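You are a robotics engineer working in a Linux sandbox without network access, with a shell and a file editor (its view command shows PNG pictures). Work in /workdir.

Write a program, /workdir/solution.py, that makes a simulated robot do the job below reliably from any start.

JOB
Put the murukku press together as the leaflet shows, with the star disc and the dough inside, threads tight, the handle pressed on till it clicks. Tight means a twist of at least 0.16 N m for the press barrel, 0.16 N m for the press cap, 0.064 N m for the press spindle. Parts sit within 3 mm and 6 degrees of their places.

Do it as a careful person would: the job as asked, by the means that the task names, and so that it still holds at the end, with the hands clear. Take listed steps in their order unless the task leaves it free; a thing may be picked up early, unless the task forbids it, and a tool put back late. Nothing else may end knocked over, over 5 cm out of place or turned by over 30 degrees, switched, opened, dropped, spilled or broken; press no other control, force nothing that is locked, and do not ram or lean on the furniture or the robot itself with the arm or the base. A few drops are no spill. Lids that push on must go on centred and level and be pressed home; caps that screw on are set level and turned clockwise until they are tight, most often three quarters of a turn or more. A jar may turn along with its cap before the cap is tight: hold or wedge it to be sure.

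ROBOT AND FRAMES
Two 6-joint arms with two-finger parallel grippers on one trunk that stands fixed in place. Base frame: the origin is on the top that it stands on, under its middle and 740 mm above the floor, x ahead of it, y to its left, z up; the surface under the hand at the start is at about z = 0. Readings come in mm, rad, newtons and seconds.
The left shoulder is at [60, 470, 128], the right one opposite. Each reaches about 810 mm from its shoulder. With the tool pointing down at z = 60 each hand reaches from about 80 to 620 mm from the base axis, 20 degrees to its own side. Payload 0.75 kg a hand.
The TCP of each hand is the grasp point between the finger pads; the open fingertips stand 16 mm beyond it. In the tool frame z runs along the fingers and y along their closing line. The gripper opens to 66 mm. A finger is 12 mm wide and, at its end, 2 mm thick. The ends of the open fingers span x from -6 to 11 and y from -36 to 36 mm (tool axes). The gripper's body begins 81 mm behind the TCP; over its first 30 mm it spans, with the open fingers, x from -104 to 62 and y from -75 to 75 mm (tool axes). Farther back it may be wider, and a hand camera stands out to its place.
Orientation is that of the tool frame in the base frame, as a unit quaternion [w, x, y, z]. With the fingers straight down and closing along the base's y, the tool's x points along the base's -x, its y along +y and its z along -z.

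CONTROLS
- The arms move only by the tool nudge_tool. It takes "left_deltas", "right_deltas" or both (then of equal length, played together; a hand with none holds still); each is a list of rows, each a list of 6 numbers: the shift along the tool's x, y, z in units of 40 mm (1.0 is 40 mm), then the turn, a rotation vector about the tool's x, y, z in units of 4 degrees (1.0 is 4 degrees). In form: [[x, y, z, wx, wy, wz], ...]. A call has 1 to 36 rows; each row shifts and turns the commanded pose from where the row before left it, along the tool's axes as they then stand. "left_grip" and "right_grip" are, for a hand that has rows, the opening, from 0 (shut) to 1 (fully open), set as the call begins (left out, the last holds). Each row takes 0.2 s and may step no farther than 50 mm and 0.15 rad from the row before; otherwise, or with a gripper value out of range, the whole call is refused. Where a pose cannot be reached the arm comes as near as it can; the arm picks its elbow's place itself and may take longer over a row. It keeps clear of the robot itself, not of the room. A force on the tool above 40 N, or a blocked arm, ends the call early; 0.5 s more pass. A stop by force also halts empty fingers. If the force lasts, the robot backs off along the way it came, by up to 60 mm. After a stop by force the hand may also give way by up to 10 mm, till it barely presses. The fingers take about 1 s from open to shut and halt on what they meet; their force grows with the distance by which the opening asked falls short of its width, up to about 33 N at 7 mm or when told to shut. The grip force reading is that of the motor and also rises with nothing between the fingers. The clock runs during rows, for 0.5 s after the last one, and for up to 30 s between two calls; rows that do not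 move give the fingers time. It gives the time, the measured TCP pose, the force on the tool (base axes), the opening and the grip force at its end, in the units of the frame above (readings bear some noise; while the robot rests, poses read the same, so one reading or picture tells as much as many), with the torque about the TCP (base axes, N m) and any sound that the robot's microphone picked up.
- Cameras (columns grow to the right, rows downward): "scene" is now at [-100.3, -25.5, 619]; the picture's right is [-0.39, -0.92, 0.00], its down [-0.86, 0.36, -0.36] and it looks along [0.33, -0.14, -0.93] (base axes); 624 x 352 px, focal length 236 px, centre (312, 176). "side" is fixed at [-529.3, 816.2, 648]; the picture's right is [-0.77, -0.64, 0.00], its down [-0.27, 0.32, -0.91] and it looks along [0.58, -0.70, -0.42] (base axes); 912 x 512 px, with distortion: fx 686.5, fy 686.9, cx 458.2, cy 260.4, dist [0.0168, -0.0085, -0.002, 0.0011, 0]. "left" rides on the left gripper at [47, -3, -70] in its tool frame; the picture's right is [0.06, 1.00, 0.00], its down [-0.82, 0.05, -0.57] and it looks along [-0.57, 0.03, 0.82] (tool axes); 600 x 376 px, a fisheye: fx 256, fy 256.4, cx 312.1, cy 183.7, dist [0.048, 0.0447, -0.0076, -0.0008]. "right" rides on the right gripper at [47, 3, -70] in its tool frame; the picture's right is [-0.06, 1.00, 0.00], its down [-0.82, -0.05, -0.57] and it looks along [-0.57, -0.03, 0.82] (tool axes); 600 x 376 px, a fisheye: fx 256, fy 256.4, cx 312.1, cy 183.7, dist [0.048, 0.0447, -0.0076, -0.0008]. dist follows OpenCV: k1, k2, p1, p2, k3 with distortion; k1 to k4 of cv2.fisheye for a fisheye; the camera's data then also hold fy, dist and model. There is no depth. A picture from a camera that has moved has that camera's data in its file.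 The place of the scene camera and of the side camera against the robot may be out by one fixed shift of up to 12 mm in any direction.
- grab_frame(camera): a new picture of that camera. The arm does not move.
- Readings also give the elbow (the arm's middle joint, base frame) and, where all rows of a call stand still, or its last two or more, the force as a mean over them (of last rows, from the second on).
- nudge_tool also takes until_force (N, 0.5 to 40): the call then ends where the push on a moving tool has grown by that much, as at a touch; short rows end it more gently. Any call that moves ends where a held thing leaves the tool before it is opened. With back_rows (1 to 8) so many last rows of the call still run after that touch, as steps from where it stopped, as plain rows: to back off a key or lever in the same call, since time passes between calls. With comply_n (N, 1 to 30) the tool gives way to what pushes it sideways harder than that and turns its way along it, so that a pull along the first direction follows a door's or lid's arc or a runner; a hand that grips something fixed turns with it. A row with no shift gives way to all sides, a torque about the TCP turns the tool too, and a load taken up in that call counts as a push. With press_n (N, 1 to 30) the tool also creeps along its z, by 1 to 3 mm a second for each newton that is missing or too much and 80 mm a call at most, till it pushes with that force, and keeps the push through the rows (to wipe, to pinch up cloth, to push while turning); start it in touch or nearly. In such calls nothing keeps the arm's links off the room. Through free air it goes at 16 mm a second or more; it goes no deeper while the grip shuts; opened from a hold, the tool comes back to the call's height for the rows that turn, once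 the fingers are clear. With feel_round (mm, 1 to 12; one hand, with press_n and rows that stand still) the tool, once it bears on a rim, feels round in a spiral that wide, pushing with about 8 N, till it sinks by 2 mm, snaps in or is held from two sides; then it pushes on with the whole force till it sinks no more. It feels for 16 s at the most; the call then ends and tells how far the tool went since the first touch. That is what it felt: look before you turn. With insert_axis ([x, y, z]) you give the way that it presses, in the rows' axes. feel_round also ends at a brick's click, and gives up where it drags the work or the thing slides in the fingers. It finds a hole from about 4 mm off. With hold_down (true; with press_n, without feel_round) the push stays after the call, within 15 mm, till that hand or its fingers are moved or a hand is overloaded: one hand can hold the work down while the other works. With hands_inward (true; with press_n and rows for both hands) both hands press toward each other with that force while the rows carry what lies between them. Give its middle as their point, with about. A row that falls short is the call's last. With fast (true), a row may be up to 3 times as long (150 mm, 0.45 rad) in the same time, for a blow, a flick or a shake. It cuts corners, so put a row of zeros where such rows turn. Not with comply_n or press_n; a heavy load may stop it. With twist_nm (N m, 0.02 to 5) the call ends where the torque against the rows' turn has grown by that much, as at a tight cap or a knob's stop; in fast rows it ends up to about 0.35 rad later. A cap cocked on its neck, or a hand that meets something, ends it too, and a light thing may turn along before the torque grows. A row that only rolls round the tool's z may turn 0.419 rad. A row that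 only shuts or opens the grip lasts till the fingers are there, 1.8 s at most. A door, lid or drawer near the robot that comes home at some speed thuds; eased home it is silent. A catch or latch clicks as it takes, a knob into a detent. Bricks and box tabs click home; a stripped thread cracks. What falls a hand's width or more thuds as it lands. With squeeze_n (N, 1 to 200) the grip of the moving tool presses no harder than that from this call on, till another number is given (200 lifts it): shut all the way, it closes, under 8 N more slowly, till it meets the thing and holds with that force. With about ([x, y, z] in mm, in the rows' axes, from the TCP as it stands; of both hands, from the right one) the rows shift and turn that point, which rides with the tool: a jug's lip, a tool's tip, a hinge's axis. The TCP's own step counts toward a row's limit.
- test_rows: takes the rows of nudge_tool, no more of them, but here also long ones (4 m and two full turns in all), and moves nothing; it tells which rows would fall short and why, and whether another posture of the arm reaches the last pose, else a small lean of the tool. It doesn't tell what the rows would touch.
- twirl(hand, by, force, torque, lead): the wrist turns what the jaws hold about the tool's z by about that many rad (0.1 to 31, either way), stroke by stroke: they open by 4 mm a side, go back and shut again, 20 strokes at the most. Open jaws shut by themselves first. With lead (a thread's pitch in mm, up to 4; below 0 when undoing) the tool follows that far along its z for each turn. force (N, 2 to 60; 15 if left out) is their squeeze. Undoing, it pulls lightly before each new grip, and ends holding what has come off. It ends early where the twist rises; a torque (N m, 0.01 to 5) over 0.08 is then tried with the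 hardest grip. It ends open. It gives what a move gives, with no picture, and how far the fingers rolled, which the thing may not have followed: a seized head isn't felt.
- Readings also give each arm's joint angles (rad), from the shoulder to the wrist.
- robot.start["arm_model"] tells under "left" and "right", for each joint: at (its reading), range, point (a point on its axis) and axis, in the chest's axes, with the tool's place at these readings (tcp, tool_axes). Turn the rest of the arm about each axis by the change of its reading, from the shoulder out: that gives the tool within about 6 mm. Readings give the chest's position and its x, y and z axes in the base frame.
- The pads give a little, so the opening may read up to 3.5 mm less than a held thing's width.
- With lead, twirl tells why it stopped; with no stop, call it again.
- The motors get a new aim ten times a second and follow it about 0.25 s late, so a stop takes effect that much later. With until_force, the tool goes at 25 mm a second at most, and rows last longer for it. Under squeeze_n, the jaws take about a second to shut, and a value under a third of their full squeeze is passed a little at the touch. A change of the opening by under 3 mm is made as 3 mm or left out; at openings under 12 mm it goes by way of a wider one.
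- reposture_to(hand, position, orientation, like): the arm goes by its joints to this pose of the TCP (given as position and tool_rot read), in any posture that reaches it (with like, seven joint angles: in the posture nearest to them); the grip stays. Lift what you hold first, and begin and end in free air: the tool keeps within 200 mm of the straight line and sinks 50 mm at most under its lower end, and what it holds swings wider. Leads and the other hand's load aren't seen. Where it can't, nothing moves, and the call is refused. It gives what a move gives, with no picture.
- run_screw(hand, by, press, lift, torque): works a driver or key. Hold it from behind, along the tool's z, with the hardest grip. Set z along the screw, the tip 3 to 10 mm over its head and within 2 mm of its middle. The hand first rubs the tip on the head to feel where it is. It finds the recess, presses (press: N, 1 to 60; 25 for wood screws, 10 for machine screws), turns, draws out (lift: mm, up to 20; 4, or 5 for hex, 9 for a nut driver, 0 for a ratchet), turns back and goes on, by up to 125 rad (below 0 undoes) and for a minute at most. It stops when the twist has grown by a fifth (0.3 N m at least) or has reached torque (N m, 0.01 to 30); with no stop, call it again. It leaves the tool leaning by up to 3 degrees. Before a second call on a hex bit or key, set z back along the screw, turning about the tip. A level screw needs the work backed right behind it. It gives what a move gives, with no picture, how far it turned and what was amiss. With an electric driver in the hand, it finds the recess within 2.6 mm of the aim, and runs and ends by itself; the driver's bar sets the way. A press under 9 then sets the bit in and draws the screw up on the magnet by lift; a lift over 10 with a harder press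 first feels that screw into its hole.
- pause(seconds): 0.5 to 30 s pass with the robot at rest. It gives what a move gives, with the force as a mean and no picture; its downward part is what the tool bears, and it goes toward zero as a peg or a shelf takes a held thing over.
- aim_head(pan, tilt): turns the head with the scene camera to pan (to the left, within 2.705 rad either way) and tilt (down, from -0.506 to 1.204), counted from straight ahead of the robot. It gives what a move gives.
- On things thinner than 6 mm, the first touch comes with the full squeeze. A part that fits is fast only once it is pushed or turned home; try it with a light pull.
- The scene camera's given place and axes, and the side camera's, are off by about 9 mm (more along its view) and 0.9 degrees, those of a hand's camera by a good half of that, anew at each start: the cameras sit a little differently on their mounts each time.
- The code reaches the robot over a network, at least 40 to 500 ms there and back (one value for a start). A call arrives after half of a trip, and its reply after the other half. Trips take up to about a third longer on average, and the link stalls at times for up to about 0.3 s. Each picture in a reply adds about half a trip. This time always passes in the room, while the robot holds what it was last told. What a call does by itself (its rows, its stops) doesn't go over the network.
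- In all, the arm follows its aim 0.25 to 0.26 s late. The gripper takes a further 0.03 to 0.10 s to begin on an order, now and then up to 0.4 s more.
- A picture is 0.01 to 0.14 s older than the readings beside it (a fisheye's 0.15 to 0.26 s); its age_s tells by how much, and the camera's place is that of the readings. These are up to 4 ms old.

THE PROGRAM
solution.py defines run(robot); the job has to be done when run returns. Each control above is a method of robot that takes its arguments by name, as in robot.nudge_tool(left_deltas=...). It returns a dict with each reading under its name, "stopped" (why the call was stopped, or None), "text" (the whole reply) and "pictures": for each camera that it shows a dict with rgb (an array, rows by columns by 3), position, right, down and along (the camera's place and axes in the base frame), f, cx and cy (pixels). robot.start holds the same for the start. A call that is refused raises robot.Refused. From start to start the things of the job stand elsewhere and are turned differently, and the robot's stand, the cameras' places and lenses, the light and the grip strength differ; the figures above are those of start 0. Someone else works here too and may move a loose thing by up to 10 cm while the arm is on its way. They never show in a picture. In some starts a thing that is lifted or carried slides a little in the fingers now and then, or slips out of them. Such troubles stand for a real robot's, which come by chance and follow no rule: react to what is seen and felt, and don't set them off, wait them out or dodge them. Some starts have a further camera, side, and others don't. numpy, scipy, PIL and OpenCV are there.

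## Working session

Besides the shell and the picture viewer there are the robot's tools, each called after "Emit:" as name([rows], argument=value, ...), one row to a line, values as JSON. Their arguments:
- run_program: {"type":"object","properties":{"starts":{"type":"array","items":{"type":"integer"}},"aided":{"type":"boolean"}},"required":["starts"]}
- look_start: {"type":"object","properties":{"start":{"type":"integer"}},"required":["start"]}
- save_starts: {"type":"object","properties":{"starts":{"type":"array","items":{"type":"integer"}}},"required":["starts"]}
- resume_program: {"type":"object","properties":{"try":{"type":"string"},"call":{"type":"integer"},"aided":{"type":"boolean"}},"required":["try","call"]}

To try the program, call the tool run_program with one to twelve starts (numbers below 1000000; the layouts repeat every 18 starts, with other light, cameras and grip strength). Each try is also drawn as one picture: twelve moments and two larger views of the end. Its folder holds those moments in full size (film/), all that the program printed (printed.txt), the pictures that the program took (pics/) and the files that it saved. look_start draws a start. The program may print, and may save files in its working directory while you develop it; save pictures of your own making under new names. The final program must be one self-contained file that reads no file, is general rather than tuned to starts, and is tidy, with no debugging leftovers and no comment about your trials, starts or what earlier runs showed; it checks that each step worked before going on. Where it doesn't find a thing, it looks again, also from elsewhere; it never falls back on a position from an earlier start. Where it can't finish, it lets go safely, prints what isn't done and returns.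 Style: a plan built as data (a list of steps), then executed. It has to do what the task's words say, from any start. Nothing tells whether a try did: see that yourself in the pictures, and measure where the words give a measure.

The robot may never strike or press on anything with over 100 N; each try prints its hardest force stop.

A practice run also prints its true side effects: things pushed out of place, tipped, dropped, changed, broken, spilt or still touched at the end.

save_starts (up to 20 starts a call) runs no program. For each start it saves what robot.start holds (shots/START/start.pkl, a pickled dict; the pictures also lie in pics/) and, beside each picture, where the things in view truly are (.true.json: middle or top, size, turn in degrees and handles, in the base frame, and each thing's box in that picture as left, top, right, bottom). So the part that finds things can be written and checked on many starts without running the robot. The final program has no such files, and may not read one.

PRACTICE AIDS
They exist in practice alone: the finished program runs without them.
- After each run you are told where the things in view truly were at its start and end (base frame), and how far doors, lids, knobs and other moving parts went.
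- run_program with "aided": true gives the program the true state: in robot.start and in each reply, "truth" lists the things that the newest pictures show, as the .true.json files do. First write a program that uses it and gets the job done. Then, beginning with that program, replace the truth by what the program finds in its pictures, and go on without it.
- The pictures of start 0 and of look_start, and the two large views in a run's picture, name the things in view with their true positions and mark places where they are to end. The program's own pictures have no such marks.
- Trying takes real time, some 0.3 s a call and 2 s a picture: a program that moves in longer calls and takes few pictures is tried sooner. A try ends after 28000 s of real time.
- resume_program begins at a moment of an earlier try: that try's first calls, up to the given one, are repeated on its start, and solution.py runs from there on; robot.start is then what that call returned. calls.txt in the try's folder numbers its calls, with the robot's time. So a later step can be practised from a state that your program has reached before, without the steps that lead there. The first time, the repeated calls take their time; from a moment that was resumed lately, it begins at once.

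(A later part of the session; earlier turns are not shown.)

```bash
cd /workdir && cat src/70_job.py
```

```text
# ---------------------------------------------------------------------------------------------
# Skills
# ---------------------------------------------------------------------------------------------

UNFIT = 100
YAWS = np.arange(-180, 180, 15) * DEG
WOUND = 2.9     # the wrist rolls this far to either side
OVER_LEAFLET = 330  # at this height the fingers clear the leaflet's top edge
CARRIED = 60    # lifted so far, a part clears all the low things on the table
BACK = Pose((-25, 0, 0))    # from there the hand's camera sees past what the fingers hold
PAD = Pose((3.8, 0, 0))     # the middle of the fingers' width
OFFSETS = dots(4.5, 0.25)  # at which a loose part may stand off the barrel's axis

# A part that has toppled is taken at one of these heights on its axis, where it has the width given.
WAISTS = {"ring": {2: 60}, "disc": {1.5: 49}, "barrel": {50: 50, 25: 50, 80: 50}, "dough": {32: 36, 20: 36},
          "piston": {9: 42}, "cap": {7.5: 58}, "spindle": {80: 22, 55: 7, 20: 7}, "handle": {6: 17}}
# A piston that sticks askew is taken by its knob, or by its faces where they stand out of the barrel.
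ASKEW_GRASPS = {Pose(R=rot(-np.pi / 2 * EY)) @ drawn_back(hand_at(point, yaw * DEG, pitch * DEG), 11) @ PAD.inv(): width
                for point, yaws, most, width in (((26, 0, 0), (0, 180), 90, 14), ((9, 0, 14), (90, -90), 15, 18))
                for yaw in yaws for pitch in range(-most, most + 1, 15)}
# These go so high on the press that a level hand can set them on; the others change hands to be righted.
SET_SIDEWAYS = "spindle", "handle"


def bearings(thing):
    """The yaws, in a part's axes, at which the fingers can close on it."""
    play = {"ring": 35, "handle": 5}.get(thing.name, 180) * DEG
    return [yaw for yaw in YAWS if abs(wrap(yaw, np.pi)) < play]


def square(grasp):
    """Whether a tool pose in a part's axes points straight along the part."""
    return grasp.tilt > 165 * DEG


def crosswise(grasp):
    return grasp.tilt < 135 * DEG


def opening_for(width):
    return min(width + 26, 2.4 * width, 66)


def counter_grasps(thing, given, width):
    """The square grasps on a part that leave room for a hand which holds it at given, with some width."""
    part, giver = PARTS[thing.name], hand_shape(round(width))
    taker = hand_shape(round(opening_for(part.width)))
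    takes = [hand_at(part.grasp * EZ, yaw) for yaw in bearings(thing)]
    gaps = [min(giver.gap(given.local(take @ taker.surface)), taker.gap(take.local(given @ giver.surface)))
            for take in takes]
    return [takes[i] for i in np.argsort(gaps)[::-1][:4] if gaps[i] > 5]


def awkwardness(thing, grasp, width):
    """A cost for holding a part so; from UNFIT on it cannot be brought to its place with that hold."""
    if not crosswise(grasp):
        return 25 * (not square(grasp)) + 0.3 * abs(wrap(grasp.yaw, np.pi)) / DEG * (thing.name == "ring")
    if thing.name not in SET_SIDEWAYS:
        return 10 * abs(grasp.R[2, 2]) + UNFIT * (not counter_grasps(thing, grasp, width + 6))
    # The camera has to end up over the hand, and the hand must not point upward.
    low = PARTS[thing.name].grasp - grasp.p[2]
    return 30 * abs(grasp.R[2, 2]) + low / 2 + UNFIT * (grasp.R[2, 0] < 0 or grasp.R[2, 2] > 0.25 or low > 45)


def withdrawn(pose, distance):
    return drawn_back(pose, distance).raised(0.3 * distance)


def wedges():
    """Poses of the shut left fingers 1.5 mm before a wing, in the ring's axes, and their gaps to SWEEP."""
    fingers, face = Shape(0, hand_shape(0).solids[:6]), lattice(np.linspace(36, 62, 8), [-4], [2, 8, 14, 20])
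    for yaw, lean, roll in itertools.product((135, 150, 165, 180, 195), (44, 48), (-90, 90)):
        R = hand_at((0, 0, 0), yaw * DEG, lean * DEG).R @ rot(roll * DEG * EZ)
        pose = Pose((50, -4, 8) - R @ (3, 0, 16), R)
        while fingers.distance(pose.local(face)).min() < 1.5:
            pose = pose.shifted(-0.5 * EY)
        gap = SWEEP.gap(pose.raised(-107) @ hand_shape(0).surface)
        if gap > 4:
            yield pose, gap
            yield upright((0, 0, 0), np.pi) @ pose, gap


# The room that a hand needs to roll all the way round, with z up from its TCP.
SWEEP = Shape(0, [Tube(0, norm(np.maximum(abs(box.low), abs(box.high))[:2]), -box.high[2], -box.low[2])
                  for box in hand_shape(62).solids])
WEDGES = list(wedges())


class Job:
    """The skills that the plan calls on. Each can be called again after it has failed."""

    def __init__(self, robot):
        self.robot, self.world = robot, World(robot.start)
        self.arms = {side: Arm(robot, self.world, side) for side in SIDE}
        self.left, self.right, self.ring = self.arms["left"], self.arms["right"], self.world["ring"]
        self.wedged = None      # the left tool's pose in the ring's axes, while it holds the ring
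        self.turned = {}        # how far each part that sits on its thread has been turned
        self.origins = {}       # where each part was taken from
        self.pictures = {}      # the newest one of each camera
        self.dough_limits = iter((1.5, 1.5, 1.7, 1.9, 2, 2, 2.2, 2.4))  # its offset, tap after tap
        self.bearing_points = itertools.cycle((0, 0, 100, 0, -100))  # on an askew disc, from its raised side

    @property
    def press(self):
        return self.world.group(self.ring)

    def other(self, arm):
        return self.left if arm is self.right else self.right

    def holder(self, thing):
        return next((arm for arm in self.arms.values() if arm.hand.held is thing), None)

    def in_press(self, thing):
        return self.ring.pose.inv() @ thing.pose

    def over_press(self, thing):
        return thing is not self.ring and norm(self.ring.pose.local(thing.middle)[:2]) < 35

    # Looking

    def look(self, camera, *sought, data=None):
        """Take a picture into the belief; gives the things that it confirms."""
        data = data or self.robot.grab_frame(camera=camera)["pictures"][camera]
        self.pictures[camera] = picture = self.world.develop(camera, data)
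        self.world.take_stock(picture)
        return self.world.update(picture, sought)

    def watch(self, arm, thing):
        """Look with a hand's camera; the thing has to be about where it was thought to be."""
        before, thing.missed = thing.pose, False
        seen = self.look(arm.side, thing)
        if thing.missed or norm(thing.pose.p - before.p) > 20 or thing.pose.R[:, 2] @ before.R[:, 2] < 0.8:
            raise Failed(f"the {thing.name} is not where it was")
        return thing in seen

    def survey(self):
        """Find the things, and learn the arms' errors from a few views of them."""
        self.look("scene", data=self.robot.start["pictures"]["scene"])
        for arm in self.arms.values():
            arm.rise_to(OVER_LEAFLET)
            self.park(arm)
            self.look(arm.side)
        self.look("scene")
        for arm in (self.right, self.left):
            self.make_way(arm)
            self.go_near(arm, [(170, 130, 190)], (100, 120, 140))
            self.look(arm.side)

    def lookouts(self, thing):
        """Moves to one place after another from which a thing might be seen; yields the camera to use."""
        arms = sorted(self.arms.values(), key=lambda arm: arm.side != PARTS[thing.name].side)
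        x, y, z = thing.middle if thing.base else (150, 0, 0)
        for place in (None, (170, 130, 190), (90, 260, 230), (250, 280, 230)):
            for arm, yaws in itertools.product(arms, ((60, 90, 120), (-120, -90, -60))):
                try:
                    self.make_way(arm)
                    self.go_near(arm, [place or (x, SIDE[arm.side] * y, max(160, z + 65))], yaws, 0)
                except Failed:
                    continue
                yield arm.side
            with contextlib.suppress(Failed):
                self.withdraw()
            thing.fallen = self.world.group(thing) == [thing] and not (self.left.hand.held or self.right.hand.held)
            yield "scene"

    def find(self, thing):
        """Look for a thing, from more and more places, until it is seen."""
        if thing.base is None or thing.missed:
            self.look("scene")
        cameras = self.lookouts(thing)
        while True:
            if thing.base and thing.fallen and not thing.missed:
                self.examine(thing)
            if thing.base and not thing.missed:
                return
            camera = next(cameras, None)
            if camera is None:
                raise Failed(f"the {thing.name} is nowhere to be seen")
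            self.look(camera, thing)
            if thing.missed and thing.parent is self.world.belief:
                self.world.seek_again(thing, self.pictures[camera], 400)

    def examine(self, thing):
        """Tell from close by how a part lies that may have fallen; it counts as missed if it is not there."""
        size = SHAPES[thing.name].height
        for _ in range(2):
            x, y, z = thing.middle
            height = max(50, size, z + size / 2) + 45
            # From above, the barrel's rim would pass for the part's own edge.
            aside = Pose((75, 0, 45) if self.over_press(thing) and z > 80 else (0, 0, 0))
            poses = [hand_at((x, y, height + rise), yaw, pitch * DEG) @ aside
                     for yaw in YAWS[::2] for rise, pitch in ((0, 0), (50, 0), (30, -25), (30, 25))]
            try:
                arm, pose = self.choose_arm(thing, {pose: [pose] for pose in poses}, width=lambda _: 66,
                                            penalty=lambda pose: pose.p[2] / 2 + 60 * (np.pi - pose.tilt))
            except Failed:
                return
            arm.grip(66)
            arm.travel(pose)
            self.look(arm.side)
            thing.missed = not self.world.seek_again(thing, self.pictures[arm.side], 200)
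            if thing.missed or norm(thing.middle - (x, y, z)) < 40:
                break
        thing.fallen = thing.missed or thing.pose.tilt > 3 * DEG

    # Getting about

    def go_near(self, arm, places, yaws, within=25):
        """Go to one of some places, which are given for the left hand and mirrored for the right one."""
        sign = SIDE[arm.side]
        poses = [hand_at((x, sign * y, z), -sign * yaw * DEG) for x, y, z in places for yaw in yaws]
        if min(norm(pose.p - arm.hand.pose.p) for pose in poses) > within:
            arm.travel(arm.choose({pose: [pose] for pose in poses}))

    def park(self, arm):
        if arm is self.left:
            self.unwedge()
        self.go_near(arm, [(150, 270, 230), (200, 330, 230)], (70, 100))

    def make_way(self, arm):
        """Free an arm for other work; the other one parks, unless it holds the ring."""
        if arm is self.left:
            self.unwedge()
            self.park(self.right)
        elif not self.wedged:
            self.park(self.left)

    def back_off(self, arm):
        """Draw back, or rise with a load, until the hand is in free air."""
        for _ in range(5):
            if arm.gaps(arm.links.read, self.world.obstacles(arm.hand)).min() > 15:
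                break
            pose = arm.hand.pose
            arm.slide(pose.raised(20) if arm.hand.held else drawn_back(pose, 20), free=False)

    def choose_arm(self, thing, options, **terms):
        """The arm that can best take up one of some options near a part, and the key of that option."""
        for arm in sorted(self.arms.values(), key=lambda arm: arm.side != PARTS[thing.name].side):
            if any(arm.posture_for(poses[-1]) is not None for poses in options.values()):
                self.make_way(arm)
                with contextlib.suppress(Failed):
                    return arm, arm.choose(options, **terms)
        raise Failed(f"neither hand can get at the {thing.name}")

    # Fetching and putting down

    def grasps(self, thing):
        """The tool poses, in a part's axes, that it can be taken with, and its width at each."""
        part, rest = PARTS[thing.name], thing.shape.rest
        if thing.shape is ASKEW:
            return ASKEW_GRASPS
        if rest.tilt == 0:
            return {hand_at(part.grasp * EZ, yaw, pitch * DEG): part.width
                    for yaw in bearings(thing) for pitch in (0, 25, -25)}
        yaws = bearings(thing) if rest.tilt > 175 * DEG else np.array([0, np.pi]) + np.pi / 2 * (thing.name == "handle")
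        return {rest.inv() @ hand_at(rest @ (height * EZ), yaw, pitch * DEG) @ PAD.inv(): width
                for height, width in WAISTS[thing.name].items() for yaw in yaws for pitch in (0, 15, -15, 30, -30)}

    def over_ground(self, thing, pose, opening):
        """How far a tool has to draw back for its fingertips to clear what a part lies on."""
        sides = np.outer([1, -1], opening / 2 + np.array([-8, 0, 6])).ravel()
        tips = pose @ lattice([-5, 11], sides, [16])
        ground = self.world["barrel"].top[2] if thing.shape is ASKEW else self.world.ground(tips)
        return max((ground + 1 - tips[:, 2]).max() / max(-pose.R[2, 2], 0.1), 0)

    def choose_grasp(self, thing):
        """The arm that can best take a part, the width it takes, and its pose at any distance from the grasp."""
        widths, most = self.grasps(thing), 4 if thing.shape is ASKEW else 8 if thing.name == "disc" else 15

        def shortfall(grasp):
            return self.over_ground(thing, levelled(thing.pose @ grasp), opening_for(widths[grasp]))

        def goal(grasp, distance):
            return drawn_back(levelled(thing.pose @ grasp), distance + shortfall(grasp))

        def cost(grasp):
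            lopsided = abs((thing.pose @ grasp).R[2, 1])
            return awkwardness(thing, grasp, widths[grasp]) + 150 * lopsided + 2 * shortfall(grasp)

        costs = {grasp: cost(grasp) for grasp in widths if shortfall(grasp) < most}
        options = {grasp: [goal(grasp, 0), goal(grasp, 45), goal(grasp, 0).raised(PARTS[thing.name].lift + 15)]
                   for grasp in costs}
        arm, grasp = self.choose_arm(thing, options, but=[thing], penalty=costs.get,
                                     width=lambda grasp: opening_for(widths[grasp]))
        return arm, widths[grasp], functools.partial(goal, grasp)

    def rake(self, thing):
        """Hook one open finger over a part that has rolled against something, and draw it out."""
        around, body = self.world.standing([thing]), thing.pose @ thing.shape.surface
        options, costs = {}, {}
        for (grasp, width), side, angle in itertools.product(self.grasps(thing).items(), (1, -1), (80, 55, 35)):
            over, behind, _ = width / 2 * heading(angle * DEG)
            hook = levelled(thing.pose @ grasp) @ Pose((0, side * (32 - behind), -13.5 - over))
            hook = drawn_back(hook, self.over_ground(thing, hook, 66))
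            way = 45 * side * hook.R[:, 1]
            room = min(shape.gap(at.local(body + share * way)) for shape, at in around for share in (0.5, 1))
            if room > 5:
                options[hook] = [hook, drawn_back(hook, 30), hook.shifted(way)]
< truncated lines 299-693 >
...ld["barrel"], self.world.standing(self.press)
        toward, length = np.arctan2(offset[1], offset[0]), 45 + 3 * norm(offset)

        def goal(key, shift, rise=0):
            way, facing, pitch = key
            return hand_at(barrel.pose @ ((41 + rise) * EZ) + shift * heading(way), way + facing, pitch)

        def clear(way):
            swept = np.vstack([self.ring.pose.shifted(s * heading(way)) @ self.ring.shape.surface for s in (-5, 8, 18)])
            return all(shape.gap(at.local(swept)) > 0 for shape, at in around)

        ways = filter(clear, toward + np.array([0, 20, -20, 40, -40]) * DEG)
        keys = itertools.product(ways, (np.pi / 2, -np.pi / 2), (10 * DEG, 25 * DEG))
        options = {key: [goal(key, -12), goal(key, 24), goal(key, 0, 92)] for key in keys}
        arm, key = self.choose_arm(self.world["dough"], options, but=self.press, width=lambda _: 66,
                                   penalty=lambda key: 60 * abs(key[0] - toward))
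        arm.grip(66)
        arm.travel(goal(key, 0, 92))
        self.watch(arm, barrel)
        arm.settle(goal(key, 0, 92), 2, height=4)
        arm.slide(goal(key, 0))
        self.ring.unsettle(5, 4)
        arm.slide(goal(key, -12), 5, free=False)
        with contextlib.suppress(Failed):   # near its own body the robot cuts the flick short
            arm.flick(length * heading(key[0]))
        for shift, rise, pace in ((-12, 0, 5), (0, 0, 8), (0, 92, 12)):
            arm.slide(goal(key, shift, rise), pace, free=False)

    def centre_dough(self):
        """The dough has some play in the barrel, and may have landed against its wall."""
        for limit in self.dough_limits:
            offset = self.dough_offset()
            if norm(offset) < limit:
                return
            self.tap(offset)
        print("The dough may stand off the barrel's middle.")

    def seat(self, arm, thing):
        """Lower a part till it bears on its thread or peg. A hand that can turn it keeps hold of it."""
        goal = self.bring(arm, thing)
        self.world.heard = ""
        arm.slide(goal(PARTS[thing.name].rest), 4, free=False)
        arm.press(4)
        arm.press(4)
        self.check_depth(arm, thing)
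        self.turned[thing] = 0.0
        if not self.can_turn(arm):
            self.leave(arm)

    def slip_over(self, arm, cap):
        """Let the cap go once it is over the barrel's end. Held as its thread takes, it would jolt the dough."""
        goal = self.bring(arm, cap)
        arm.slide(goal(PARTS["cap"].entry - 2), 3, free=False)
        self.turned[cap] = 0.0
        self.leave(arm)
        self.inspect(cap)

    def set_on(self, name):
        """Set a part level on its thread or peg."""
        thing = self.world[name]
        if thing not in self.turned and self.fell_in(thing):
            self.turned[thing] = 0.0
        if thing not in self.turned:
            lower = self.slip_over if name == "cap" else self.seat
            lower(self.fetch(thing), thing)

    def leave(self, arm):
        """Let go of a part that sits on its thread or peg, and rise clear of it."""
        arm.press(0)
        thing = arm.hand.held
        part, slanting = PARTS[thing.name], not square(thing.own)
        self.let_go(arm, None if slanting else 66)
        self.expect_in_press(thing, 0.3)
        pose = arm.hand.pose
        arm.slide(drawn_back(pose, 50) if slanting else pose.raised(thing.shape.height + 20 - part.grasp), 8)

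    # Screwing

    def wedge_pose(self, place, least=2):
        """Where, in the ring's axes, the shut left fingers best keep a wing from turning clockwise."""
        arm, rated = self.left, {}
        obstacles = self.world.standing(self.press + [self.world["barrel"]])
        for pose, gap in WEDGES:
            points = np.vstack([withdrawn(place @ pose, back) @ hand_shape(0).surface for back in (0, 40)])
            room = min(shape.gap(at.local(points)) for shape, at in obstacles)
            angles = arm.posture_for(place @ pose) if room > least else None
            if angles is not None and arm.posture_for(withdrawn(place @ pose, 40)) is not None:
                rated[pose] = min(room / 2, gap) - 20 * max(0.6 - angles[4], 0)
        return max(rated, key=rated.get, default=None)

    def wedge(self):
        """Have the left fingers stand before a wing of the ring, if there is room for them."""
        arm, ring = self.left, self.ring
        off = norm((ring.pose @ self.wedged).p - arm.hand.pose.p) if self.wedged else np.inf
        if off > 15:
            self.unwedge()
            pose = self.wedge_pose(ring.pose)
            if pose is None:
                return self.park(arm)
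            arm.grip(0, 10)
            arm.travel(withdrawn(ring.pose @ pose, 40))
            ring.unsettle(2, 5)
            self.watch(arm, ring)
            self.wedged = pose.shifted(4 * unit(np.cross(EZ, pose.p)))
            arm.reach(withdrawn(ring.pose @ pose, 15), 1.5, height=2)
            self.watch(arm, ring)
            arm.reach(ring.pose @ pose, 2, pace=6)
        if off > 5:
            arm.reach(ring.pose @ self.wedged, 1.5, pace=6)

    def unwedge(self):
        if self.wedged:
            self.wedged, pose = None, self.left.hand.pose
            aside = 8 * unit(np.cross(pose.p - self.ring.pose.p, EZ))
            self.left.slide(withdrawn(pose, 40).shifted(aside), free=False)

    def grip_in_press(self, thing, roll):
        """Take a centred grip from above on a part in the press, at about a given roll of the wrist."""
        arm, grasp = self.right, PARTS[thing.name].grasp

        def along(yaw):
            return yaw + wrap(thing.pose.yaw - yaw, np.pi) * bool(thing.shape.period)

        if arm.hand.width < 64:
            arm.grip(66)
        angles = arm.posture_over(thing.top + 20 * EZ, roll)
        if angles is not None:
            yaw = arm.pose_at(angles).yaw
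            angles[5] -= (along(yaw) - yaw) * arm.clockwise
        arm.travel(angles)
        self.watch(arm, thing)
        yaw = along(arm.hand.pose.yaw)
        arm.settle(hand_at(thing.top + 20 * EZ, yaw), 1.5, height=3)
        arm.reach(hand_at(thing.pose @ (grasp * EZ), yaw), 1.3, pace=6)
        self.take_hold(arm, thing, PARTS[thing.name].width)

    def stroke(self, thing):
        """Turn the held part as far as the wrist goes. Tells if the full twist was met."""
        arm, part = self.right, PARTS[thing.name]
        needed, resisted = 2 * np.pi * part.turns, False
        while (room := WOUND - arm.links.read[5] * arm.clockwise) > 0.1:
            # Unwedged, the ring is held by the table's friction. Pressing also slackens the wrist.
            arm.press(4 if self.wedged else 16)
            start, loose = arm.links.read[5], needed - 0.45 - self.turned[thing]
            slow = resisted or loose < 0.15
            angle = min(room, 1.25 if slow else loose)
            stopped = arm.turn(angle, 0.035 if slow else 0.15, (part.rest - part.home) * angle / needed,
                               twist_nm=part.twist if slow else part.twist / 2)
            self.turned[thing] += (arm.links.read[5] - start) * arm.clockwise
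            if stopped and "torque" not in stopped:
                raise Failed("the right hand met something")
            if stopped and slow:
                return True
            resisted = bool(stopped)
        return False

    def tighten(self, name):
        """Turn a part down its thread, stroke by stroke, while the left hand holds the ring."""
        arm, part, thing = self.right, PARTS[name], self.world[name]
        needed = 2 * np.pi * part.turns
        self.set_on(name)
        while self.turned[thing] < needed + 2.5 * np.pi:
            if self.wedged:
                self.look("left")
            self.wedge()
            if arm.hand.held is None:
                self.grip_in_press(thing, -WOUND * arm.clockwise)
            tight = self.stroke(thing)
            if tight and self.turned[thing] < needed - 0.7:
                break
            self.leave(arm)
            if tight:
                return
        self.take_off(thing)
        raise Failed(f"the {name} did not take its thread")

    def take_off(self, thing):
        """Undo a part that jams or spins idly, and lift it off its thread."""
        arm, part = self.right, PARTS[thing.name]
        left = min(self.turned[thing], 2 * np.pi * part.turns) + 0.5
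        while left > 0.1:
            if arm.hand.held:
                self.leave(arm)
            self.grip_in_press(thing, WOUND * arm.clockwise)
            angle = min(left, 2 * WOUND)
            arm.turn(-angle, 0.15, (part.home - part.rest) * angle / (2 * np.pi * part.turns))
            left -= angle
            self.turned[thing] = max(left - 0.5, 0)
        del self.turned[thing]
        arm.slide(arm.hand.pose.raised(part.entry - part.rest + 12), 4, free=False)

    # The handle

    @property
    def clicked(self):
        return "snap" in self.world.heard

    def push(self, forces):
        """Bear down harder and harder, till something is heard to snap home."""
        for force in forces:
            if not self.clicked:
                self.right.press(force)

    def skew(self, thing):
        return wrap(self.in_press(thing).yaw, np.pi)

    def push_gripped(self, thing):
        """Turn the handle in line with the ring's wings, and push it as hard as the grip holds it."""
        arm = self.right
        self.wedge()
        if arm.hand.held is None:
            self.grip_in_press(thing, 0)
        for _ in range(3):
            self.look("left")
            skew = self.skew(thing)
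            if abs(skew) < 2 * DEG or self.clicked:
                break
            arm.turn(skew, max(abs(skew) / 8, 0.02))
            self.look("right")
        self.push((7, 10, 13))

    def push_with_tips(self, thing):
        """Push the handle from above with the shut fingertips."""
        def goal(rise, yaw):
            return hand_at(thing.top + (16 + rise) * EZ, thing.pose.yaw + yaw) @ PAD.inv()

        arm = self.right
        yaw = arm.choose({yaw: [goal(12, yaw)] for yaw in (np.pi / 2, -np.pi / 2)}, self.press, lambda _: 0)
        arm.slide(Pose(goal(12, yaw).p, arm.hand.pose.R))
        arm.travel(goal(12, yaw))
        self.watch(arm, thing)
        if abs(self.skew(thing)) > 5 * DEG:
            raise Failed(f"the {thing.name} has turned out of line")
        arm.grip(0)
        arm.reach(goal(4, yaw), pace=5)
        arm.slide(goal(-1, yaw), 3, free=False)
        self.push((5, 10, 15, 19, 23, 27, 31, 35))
        arm.press(0)
        arm.slide(arm.hand.pose.raised(15), 6)
        arm.grip(66)

    def press_home(self, name):
        """Press the handle on till it clicks."""
        thing = self.world[name]
        self.set_on(name)
        if not self.clicked:
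            self.push_gripped(thing)
        if self.right.hand.held:
            self.leave(self.right)
        if not self.clicked:
            self.push_with_tips(thing)
        if not self.clicked:
            raise Failed(f"the {name} did not click")
        thing.loosen(spread(0.5, 1.5, 1, 3))
        self.inspect(thing)

    # Ending, and getting over trouble

    def withdraw(self):
        for arm in (self.right, self.left):
            self.park(arm)

    def lose(self, thing):
        """A part has to be sought. It may lie anyhow, even on top of the press."""
        x, y, _ = middle = thing.middle
        z = PARTS[thing.name].entry if self.over_press(thing) else self.world.ground(middle[None])[0]
        thing.put(upright((x, y, z), thing.pose.yaw), spread(6, 6, 3))
        thing.shape, thing.enclosed = SHAPES[thing.name], False
        thing.as_found = thing.missed = thing.fallen = True
        self.turned.pop(thing, None)

    def note_drop(self, arm):
        thing = arm.hand.release()
        if thing in self.turned or (thing.name == "disc" and self.over_press(thing)):
            self.expect_in_press(thing, 0.3)
        else:
            self.lose(thing)
        arm.grip(66)

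    def recover(self, afresh):
        """Get both hands into free air and see how things stand. Afresh, or if it slid, a held part is put down."""
        for arm in self.arms.values():
            arm.shun_choice()
            if arm.hand.lost_hold:
                self.note_drop(arm)
            elif arm.hand.held in self.turned:
                self.leave(arm)
        self.unwedge()
        for arm in sorted(self.arms.values(), key=lambda arm: bool(arm.hand.held)):
            self.back_off(arm)
        self.look("scene")
        for arm in self.arms.values():
            if (thing := arm.hand.held) and (afresh or arm.hand.load_slid):
                self.make_way(arm)
                self.put_aside(arm)
                thing.fallen = not arm.hand.held

    def give_up(self):
        """Put down whatever is still held, and take the hands away."""
        for arm in self.arms.values():
                if arm.hand.held:
                    self.make_way(arm)
                    self.put_aside(arm)
                self.park(arm)


# ---------------------------------------------------------------------------------------------
# The plan
# ---------------------------------------------------------------------------------------------

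PLAN = [
    ("find the parts", Job.survey),
    ("stand the ring where both hands reach it", Job.make_room),
    ("lay the star disc into the ring", Job.put_in, "disc"),
    ("set the barrel into the ring", Job.set_on, "barrel"),
    ("tighten the barrel", Job.tighten, "barrel"),
    ("put the dough into the barrel", Job.put_in, "dough"),
    ("have the dough stand in the middle", Job.centre_dough),
    ("put the piston onto the dough", Job.put_in, "piston"),
    ("set the cap onto the barrel", Job.set_on, "cap"),
    ("tighten the cap", Job.tighten, "cap"),
    ("set the spindle into the cap", Job.set_on, "spindle"),
    ("tighten the spindle", Job.tighten, "spindle"),
    ("set the handle onto the spindle", Job.set_on, "handle"),
    ("press the handle on till it clicks", Job.press_home, "handle"),
    ("take the hands away", Job.withdraw),
]
ATTEMPTS = 12


def carry_out(job, title, skill, *arguments):
    """Do one step of the plan, trying again after trouble. Tells if it was done."""
    for attempt in range(1, ATTEMPTS + 1):
        try:
            skill(job, *arguments)
            return True
        except Exception as trouble:
            print(f"{title}: {trouble}")
                job.recover(afresh=attempt % 4 == 0)
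    return False


def run(robot):
    job = Job(robot)
    for number, step in enumerate(PLAN):
        if not carry_out(job, *step):
            job.give_up()
            print("Not done:", "; ".join(title for title, *_ in PLAN[number:]))
            return
    print("The press is assembled.")
```

```bash
cd /workdir && sed -n 296,700p src/70_job.py
```

```text
            room = min(shape.gap(at.local(body + share * way)) for shape, at in around for share in (0.5, 1))
            if room > 5:
                options[hook] = [hook, drawn_back(hook, 30), hook.shifted(way)]
                costs[hook] = 2 * (80 - angle) + 40 - room
        arm, hook = self.choose_arm(thing, options, but=[thing], width=lambda _: 66, penalty=costs.get)
        _, above, end = options[hook]
        arm.grip(66)
        arm.travel(above)
        arm.settle(above, 1.5)
        for pose, pace in ((hook, 4), (end, 3), (end.raised(40), 8)):
            arm.slide(pose, pace, free=False)
        self.lose(thing)

    def fetch(self, thing):
        """Have a part held so that it can be put into the press. Gives the arm that holds it."""
        arm = self.holder(thing) or self.pick_up(thing)
        if awkwardness(thing, thing.own.inv(), arm.hand.width) >= UNFIT:
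            self.put_aside(arm)
            raise Failed(f"the {thing.name} has to be taken another way")
        return self.hand_over(arm) if crosswise(thing.own) and thing.name not in SET_SIDEWAYS else arm

    def close_in(self, arm, thing, goal, short=0):
        """Bring the open fingers round a part, looking at it on the way."""
        arm.travel(goal(45))
        thing.unsettle(4, 3)
        seen = self.watch(arm, thing)
        arm.reach(goal(22), 1.5, height=3)
        thing.unsettle(1)
        if not (self.watch(arm, thing) or seen):
            thing.missed = True
            raise Failed(f"the {thing.name} cannot be made out")
        arm.reach(goal(short), pace=8)
        thing.unsettle(1)
        self.watch(arm, thing)
        arm.settle(goal(short))

    def pick_up(self, thing):
        self.look("scene")
        self.find(thing)
        try:
            arm, width, goal = self.choose_grasp(thing)
        except Failed:
            self.rake(thing)
            raise
        arm.grip(opening_for(width))
        overview = goal(150 - goal(0).p[2])
        if goal(0).p[2] < 80 and arm.has_room(overview, 15):
            arm.travel(overview)
            self.watch(arm, thing)
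        flat = thing.name == "disc" and thing.pose.p[2] < self.world.ground(circle(30, 0) + thing.pose.p).max() + 6
        self.close_in(arm, thing, goal, 3 * flat)
        if flat:
            arm.slide(goal(-2), 3, free=False)
            arm.press(1)
        self.origins[thing] = thing.pose
        self.take_hold(arm, thing, width)
        clear = arm.hand.pose.raised(CARRIED)
        arm.slide(clear if arm.has_room(clear, 12) else arm.hand.pose.raised(PARTS[thing.name].lift), 10)
        self.look(arm.side)
        return arm

    def take_hold(self, arm, thing, width):
        opening = arm.hand.width
        if abs(arm.grip(0, PARTS[thing.name].squeeze) - width + 1) > 4:
            arm.grip(opening)
            raise Failed(f"the fingers missed the {thing.name}")
        if giver := self.holder(thing):
            giver.hand.release()
        arm.hand.hold(thing)

    def let_go(self, arm, opening=None):
        thing = arm.hand.release()
        arm.grip(opening or arm.hand.width + 9)
        return thing

    def meeting(self, giver, taker):
        """A pose in free air for the giver's load, and the grasp that the taker can then make on it."""
        thing, random = giver.hand.held, np.random.default_rng(len(giver.shunned))
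        given = thing.own.inv()
        takes = counter_grasps(thing, given, giver.hand.width + 6)
        if not takes:
            raise Failed(f"the {thing.name} cannot be handed over")
        turns = Rotation.random(3000, random).as_matrix()
        fingers = np.stack([turns @ given.R[:, 2], -turns[:, :, 2]], 1)
        inward = np.outer([-SIDE[giver.side], -SIDE[taker.side]], 0.5 * EY) - EZ
        turns = turns[np.argsort((norm(fingers - inward) ** 2).sum(1))[:400]]
        options, costs = {}, {}
        for R, p in zip(turns, random.uniform((70, -100, 140), (240, 100, 280), (len(turns), 3))):
            place = Pose(p - R @ thing.shape.middle, R)
            for take in takes:
                angles = taker.posture_for(place @ take)
                if angles is not None and taker.posture_for(drawn_back(place @ take, 60)) is not None:
                    options[place, take] = [place @ given, drawn_back(place @ given, 60)]
                    gaps = taker.gaps(angles, self.world.standing())
                    costs[place, take] = taker.strain(angles) + (np.maximum(40 - gaps, 0) ** 2).sum() / 4
        return giver.choose(options, penalty=costs.get)

    def hand_over(self, giver):
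        """Pass a part that was picked up toppled to the other hand, which takes it the proper way."""
        thing, taker = giver.hand.held, self.other(giver)
        width = PARTS[thing.name].width
        self.park(taker)
        taker.grip(opening_for(width))
        place, take = self.meeting(giver, taker)
        giver.travel(place @ thing.own.inv())
        self.look(giver.side)
        giver.hand.hold(giver.hand.release())
        giver.hand.loosen(spread(3, tilt=1.5))
        self.close_in(taker, thing, lambda distance: drawn_back(thing.pose @ take, distance))
        self.take_hold(taker, thing, width)
        giver.grip(giver.hand.width + 14)
        giver.slide(drawn_back(giver.hand.pose, 60), 8)
        self.make_way(taker)
        self.look(taker.side)
        return taker

    def put_down(self, arm, place, roll=None):
        """Set what the hand holds down at a place outside the press."""
        thing = arm.hand.held
        lift, pivot = PARTS[thing.name].lift, place @ thing.shape.middle

        def goal(rise, yaw):
            return upright(pivot + rise * EZ, yaw) @ place.shifted(-pivot) @ thing.own.inv()

        under = [other for other in self.world.known() if other.shape.distance(other.pose.local(place.p[None])) < 17]
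        yaws = (0, np.pi) if SHAPES[thing.name].period else YAWS
        yaw = arm.choose({yaw: [goal(0, yaw), goal(lift, yaw)] for yaw in yaws}, under, roll=roll)
        arm.travel(goal(lift, yaw))
        self.look(arm.side)
        arm.reach(goal(lift - 8, yaw), tip=thing.own.p)
        arm.slide(goal(0, yaw), 4, free=False)
        arm.press(2)
        arm.press(0)
        pose = thing.pose
        self.let_go(arm)
        thing.put(upright((*pose.p[:2], place.p[2]), pose.yaw), spread(5, 0.3, 0.2, 4 * bool(thing.shape.period)))
        thing.as_found = True
        arm.slide(drawn_back(arm.hand.pose, 30), 8)
        if place.tilt > 5 * DEG:
            self.lose(thing)
        else:
            self.watch(arm, thing)

    def put_aside(self, arm):
        """Put what a hand holds back on its holder, or else on a free spot of the table."""
        thing, around = arm.hand.held, self.world.obstacles(arm.hand)
        origin = self.origins[thing]
        on_holder = origin.p[2] > 3 and origin.tilt < 5 * DEG and norm(self.ring.pose.local(origin.p)[:2]) > 40
        places = [origin] if on_holder and thing.name != "handle" else []   # its peg is hard to hit
        foot = np.r_[origin.p[:2], (origin @ thing.shape.surface)[:, 2].min()]
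        rest = origin.shifted(-foot) if crosswise(thing.own) else upright((0, 0, 0), origin.yaw)
        spots = lattice(np.arange(20, 280, 20), SIDE[arm.side] * np.arange(-40, 320, 20), [0])
        room = np.min([shape.distance(at.local(spots + 5 * EZ)) for shape, at in around], axis=0)
        places += [rest.shifted(spot) for spot in spots[np.argsort(-room)[:6]]]
        for place in places:
            if arm.hand.held and not arm.hand.lost_hold:
                with contextlib.suppress(Failed):
                    self.put_down(arm, place, roll=np.pi / 2)

    # Finding room for the work

    def suits(self, place, room, drifts=(-35, -18, 0)):
        """Whether both hands can work on a press at a place, also after the ring has drifted round."""
        for arm, height in ((self.left, 206), (self.right, 256)):
            beyond = place.p + 1.6 * room * unit((place.p - arm.links.points[0]) * (1, 1, 0))
            if arm.posture_over(beyond + height * EZ) is None:
                return False
        around = self.world.standing(self.press + [self.world["barrel"]])
        swept = np.vstack([place.raised(height) @ SWEEP.surface for height in (103, 225)])
        return (all(shape.gap(at.local(swept)) > room for shape, at in around)
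                and all(self.wedge_pose(place @ upright((0, 0, 0), turn * DEG), room) for turn in drifts))

    def work_place(self):
        """The nearest place at which the ring, as it is held, can be set down and worked on."""
        ring = self.ring
        now, around = ring.pose, self.world.standing([ring])
        needs = np.vstack([ring.shape.surface, circle(45, 5), circle(55, 40), ring.own.local(hand_shape(66).surface)])
        steps = sorted(lattice(*[np.arange(-150, 151, 10)] * 2, [0, -15, 15, -30, 30, 45, 60]), key=norm)
        for demands, (dx, dy, turn) in itertools.product(((15,), (8,), (8, [0]), (4, [])), steps):
            place = upright((now.p[0] + dx, now.p[1] + dy, 0), now.yaw + turn * DEG)
            if all(shape.gap(at.local(place @ needs)) > 10 for shape, at in around) and self.suits(place, *demands):
                return place
        raise Failed("no place for the ring that both hands reach")

    def make_room(self):
        """Leave the ring where it is if it can be worked on there, else move it no more than needed."""
        ring = self.ring
        if not self.holder(ring):
            self.find(ring)
        if self.holder(ring) or ring.fallen or not self.suits(ring.pose, 9):
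            self.put_down(self.fetch(ring), self.work_place())

    # Putting parts into the press

    def step_aside(self, arm, pose, support):
        """The level step from a pose, in the tool's axes, after which its camera sees the support past the load."""
        thing = arm.hand.held

        def shown(shift):
            tool = pose.shifted(shift)
            blockers = [(thing.shape, tool @ thing.own)] + [(member.shape, member.pose) for member in self.press]
            camera = types.SimpleNamespace(pose=tool @ arm.hand.camera.own)
            sight = Sight(support, self.pictures[arm.side], camera, blockers)
            return sight.coverage * len(sight.X) * sight.pixel * (1 - norm(shift) / 120)

        if square(thing.own):
            return BACK @ Pose((0, 28 * (thing.name == "handle"), 0))
        return Pose(max(upright((0, 0, 0), pose.yaw) @ lattice([0, 25, 50, -25], [0, 28], [0]), key=shown) @ pose.R)

    def check_grip(self, arm):
        """A handle that has slid may also have rolled, and its bar hides that from the camera."""
        thing = arm.hand.held
        if thing.name == "handle" and square(thing.own) and arm.hand.load_slid:
            raise Failed("the handle slid in the fingers")

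    def bring(self, arm, thing):
        """Hold a part just over its place. Gives the tool's pose for any height of the part."""
        part, ring = PARTS[thing.name], self.ring
        support, long = self.world[part.support], thing.name == "handle"
        self.look("scene")
        self.find(ring)

        def goal(height, yaw):
            return upright((*support.top[:2], ring.pose.p[2] + height), yaw + ring.pose.yaw * long) @ thing.own.inv()

        def lookout(yaw):
            return goal(part.entry + 22, yaw) @ aside

        self.check_grip(arm)
        aside = self.step_aside(arm, goal(part.entry + 22, 0), support)
        yaw = arm.choose({yaw: [goal(part.rest, yaw), lookout(yaw), goal(part.entry + 14, yaw)] for yaw in YAWS},
                         self.press, penalty=lambda yaw: 100 * (long and abs(wrap(yaw, np.pi)) > DEG),
                         roll=-WOUND * arm.clockwise if part.turns and self.can_turn(arm) else None)
        arm.travel(lookout(yaw))
        ring.unsettle(2, 2)
        seen = self.watch(arm, support)
        self.check_grip(arm)
        arm.reach(goal(part.entry + 12, yaw), 1.3, tip=thing.own.p, height=2.5)
        if support not in self.look(arm.side) and not seen:
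            raise Failed(f"the {support.name} cannot be made out")
        arm.reach(goal(part.entry + 3, yaw), pace=5, tip=thing.own.p)
        self.look(arm.side)
        arm.settle(goal(part.entry + 3, yaw), tip=thing.own.p)
        return lambda height: goal(height, yaw)

    def can_turn(self, arm):
        """Whether an arm can turn what it holds by rolling its wrist."""
        return arm is self.right and arm.hand.held.own.tilt > 172 * DEG

    def due_height(self, thing):
        """Where a part should sit in the press, going by how far it has been turned."""
        part = PARTS[thing.name]
        share = min(self.turned.get(thing, 0) / (2 * np.pi * part.turns), 1) if part.turns else 1
        return part.rest + share * (part.home - part.rest)

    def expect_in_press(self, thing, play):
        place = upright(self.due_height(thing) * EZ, self.in_press(thing).yaw)
        thing.put(place, spread(play, play, play, 20 * bool(thing.shape.period)), self.ring)
        thing.shape, thing.enclosed = SHAPES[thing.name], thing.name == "disc"
        thing.as_found = thing.missed = thing.fallen = False
        self.ring.unsettle(3.5, 6)

    def check_depth(self, arm, thing):
        self.ring.unsettle(1.5, 1)
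        self.look(arm.side)
        if self.in_press(thing).p[2] > PARTS[thing.name].inside or thing.pose.tilt > 4 * DEG:
            raise Failed(f"the {thing.name} did not go in")

    def views_into_press(self, thing):
        """Look down on a part in the press from two sides; yields each picture and what it confirms."""
        part = PARTS[thing.name]
        arm = min(self.arms.values(), key=lambda arm: norm(arm.hand.pose.p - thing.top - 60 * EZ))
        height = max(part.entry + 45, part.home + thing.shape.height + 22)
        first = arm.hand.pose.yaw
        for yaws in (first + np.array([0, -0.5, 0.5]), first + np.array([2, -2, 1.3, -1.3])):
            back = Pose() if thing.name == "disc" else BACK
            poses = [hand_at(self.ring.pose @ (height * EZ), yaw) @ back for yaw in yaws]
            arm.travel(arm.choose({pose: [pose] for pose in poses}, roll=arm.links.read[5]))
            seen = self.look(arm.side, self.ring)
            yield self.pictures[arm.side], seen

    def star_offset(self, picture):
        """Where, off the ring's axis, a picture shows the disc's star, if it does."""
        def metal(offsets):
            points = self.world.camera(picture).pose.local(self.ring.pose.p + (PARTS["disc"].home + 3) * EZ + offsets)
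            return picture.sample(picture.material("yellow|brass|bright"), picture.project(points))

        middles = dots(20, 1)[:, None]
        merit = (1 - metal(middles + dots(5, 1)).mean(1)) * metal(middles + circle(12, 0, 36)).mean(1) ** 4
        around = middles[merit.argmax()] + dots(11, 0.5)
        return around[metal(around) < 0.5].mean(0) if merit.max() > 0.25 else None

    def ease_in(self, offset):
        """Bear on a disc that lies askew in the ring, and draw it to the middle."""
        def goal(yaw, height, drawn=0):
            spot = self.ring.pose.p + 19 * heading(way) - drawn * unit(offset)
            return hand_at(spot + (height + 16) * EZ, yaw) @ PAD.inv()

        way = np.arctan2(offset[1], offset[0]) + next(self.bearing_points) * DEG
        options = {yaw: [goal(yaw, 8), goal(yaw, 55)] for yaw in way + YAWS if abs(np.cos(yaw - way)) < 0.6}
        arm, yaw = self.choose_arm(self.world["disc"], options, but=self.press, width=lambda _: 0,
                                   penalty=lambda yaw: 50 * abs(np.cos(yaw - way)))
        arm.travel(goal(yaw, 55))
        self.watch(arm, self.ring)
        arm.grip(0, 10)
        arm.reach(goal(yaw, 26), pace=6)
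        self.ring.unsettle(3, 3)
        for height, drawn in ((6, 0), (3, 12), (40, 12)):
            arm.slide(goal(yaw, height, drawn), 3, free=False)
        arm.grip(66)

    def lies_flat(self, disc):
        """Whether the disc's star shows in the middle of the ring."""
        sightings = [self.star_offset(picture) for picture, _ in self.views_into_press(disc)]
        offsets = [offset for offset in sightings if offset is not None]
        askew = [offset for offset in offsets if norm(offset) > 2.7]
        if askew:
            self.ease_in(min(askew, key=norm))
            raise Failed("the disc lay askew")
        return len(offsets) > 0

    def contrast(self, picture, light, dark, depth):
        """At each of OFFSETS, how much brighter one circle shows than another, at a depth in the barrel."""
        eye, middles = self.world.camera(picture).pose, self.world["barrel"].top - depth * EZ + OFFSETS[:, None]
        pixels = [picture.project(eye.local(middles + circle(radius, 0, 48))) for radius in (light, dark)]
        tones = [np.log(4 + picture.sample(picture.tones[..., 0], at)) for at in pixels]
        return np.tanh(5 * (tones[0] - tones[1])).mean(1)

    def sits(self, thing):
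        """Whether a part that has been let go shows where it should be in the press."""
        if thing.name == "disc":
            return self.lies_flat(thing)
        views, height, before = self.views_into_press(thing), self.due_height(thing), self.ring.pose
        if thing.name == "piston":
            # Its knob shows as a bright spot over its shaded face.
            return any(self.contrast(picture, 5.5, 8.5, 4).max() > 0.8 for picture, _ in views)
        play = 7 if thing.name == "dough" else 3
        for _, seen in views:
            if norm(self.ring.pose.p - before.p) > 12:
                # The press seems to stand elsewhere when the part lies beside its axis.
                self.ring.put(before, spread(4, 0.3, 0.2, 4))
            elif thing in seen and abs(self.in_press(thing).p[2] - height) < play:
                return True
        return False

    def inspect(self, thing):
        for _ in range(2):
            if self.sits(thing):
                return
            self.look("scene")
        if thing.name != "handle":
            self.lose(thing)
        raise Failed(f"the {thing.name} does not sit in its place")

    def fell_in(self, thing):
        """Whether a part that was dropped over the press has come to rest in its place."""
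        if thing.base is None or self.holder(thing) or not self.over_press(thing):
            return False
        self.examine(thing)
        place = self.in_press(thing)
        if thing.missed or thing.name in ("disc", "piston") or (norm(place.p[:2]) < 5 and place.tilt < 4 * DEG):
            self.expect_in_press(thing, 1.5)
            if self.sits(thing):
                return True
            self.lose(thing)
        return False

    def put_in(self, name):
        """Lower a loose part into the press as far as the fingers allow, and let it go."""
        part, thing = PARTS[name], self.world[name]
        if thing.parent is not self.ring and not self.fell_in(thing):
            arm = self.fetch(thing)
            goal = self.bring(arm, thing)
            height = part.rest
            if not square(thing.own):
                fingers = thing.own.local(hand_shape(0).surface)
                height = self.world[part.support].shape.height + PARTS[part.support].home + 2
                height -= fingers[norm(fingers[:, :2]) < 40, 2].min()
            if part.inside < part.entry:
                arm.slide(goal(part.entry - 10), 4, free=False)
                self.check_depth(arm, thing)
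            arm.slide(goal(height), 6, free=False)
            arm.press(0)
            self.let_go(arm)
            self.expect_in_press(thing, 2.5)
            arm.slide(arm.hand.pose.raised(max(part.entry - height, 0) + 25))
        self.inspect(thing)
        thing.enclosed = True

    def dough_offset(self):
        """How far the dough stands off the barrel's axis, going by the dark bevel round its top."""
        contrast = sum(self.contrast(picture, 14.2, 15.6, 35) + self.contrast(picture, 19.4, 18, 39)
                       for picture, _ in self.views_into_press(self.world["dough"]))
        return OFFSETS[np.argmax(contrast)]

    def tap(self, offset):
        """Reach down round the barrel and tap it toward the dough, which lags behind. Then push it back."""
        barrel, around = self.world["barrel"], self.world.standing(self.press)
        toward, length = np.arctan2(offset[1], offset[0]), 45 + 3 * norm(offset)

        def goal(key, shift, rise=0):
            way, facing, pitch = key
            return hand_at(barrel.pose @ ((41 + rise) * EZ) + shift * heading(way), way + facing, pitch)

        def clear(way):
```

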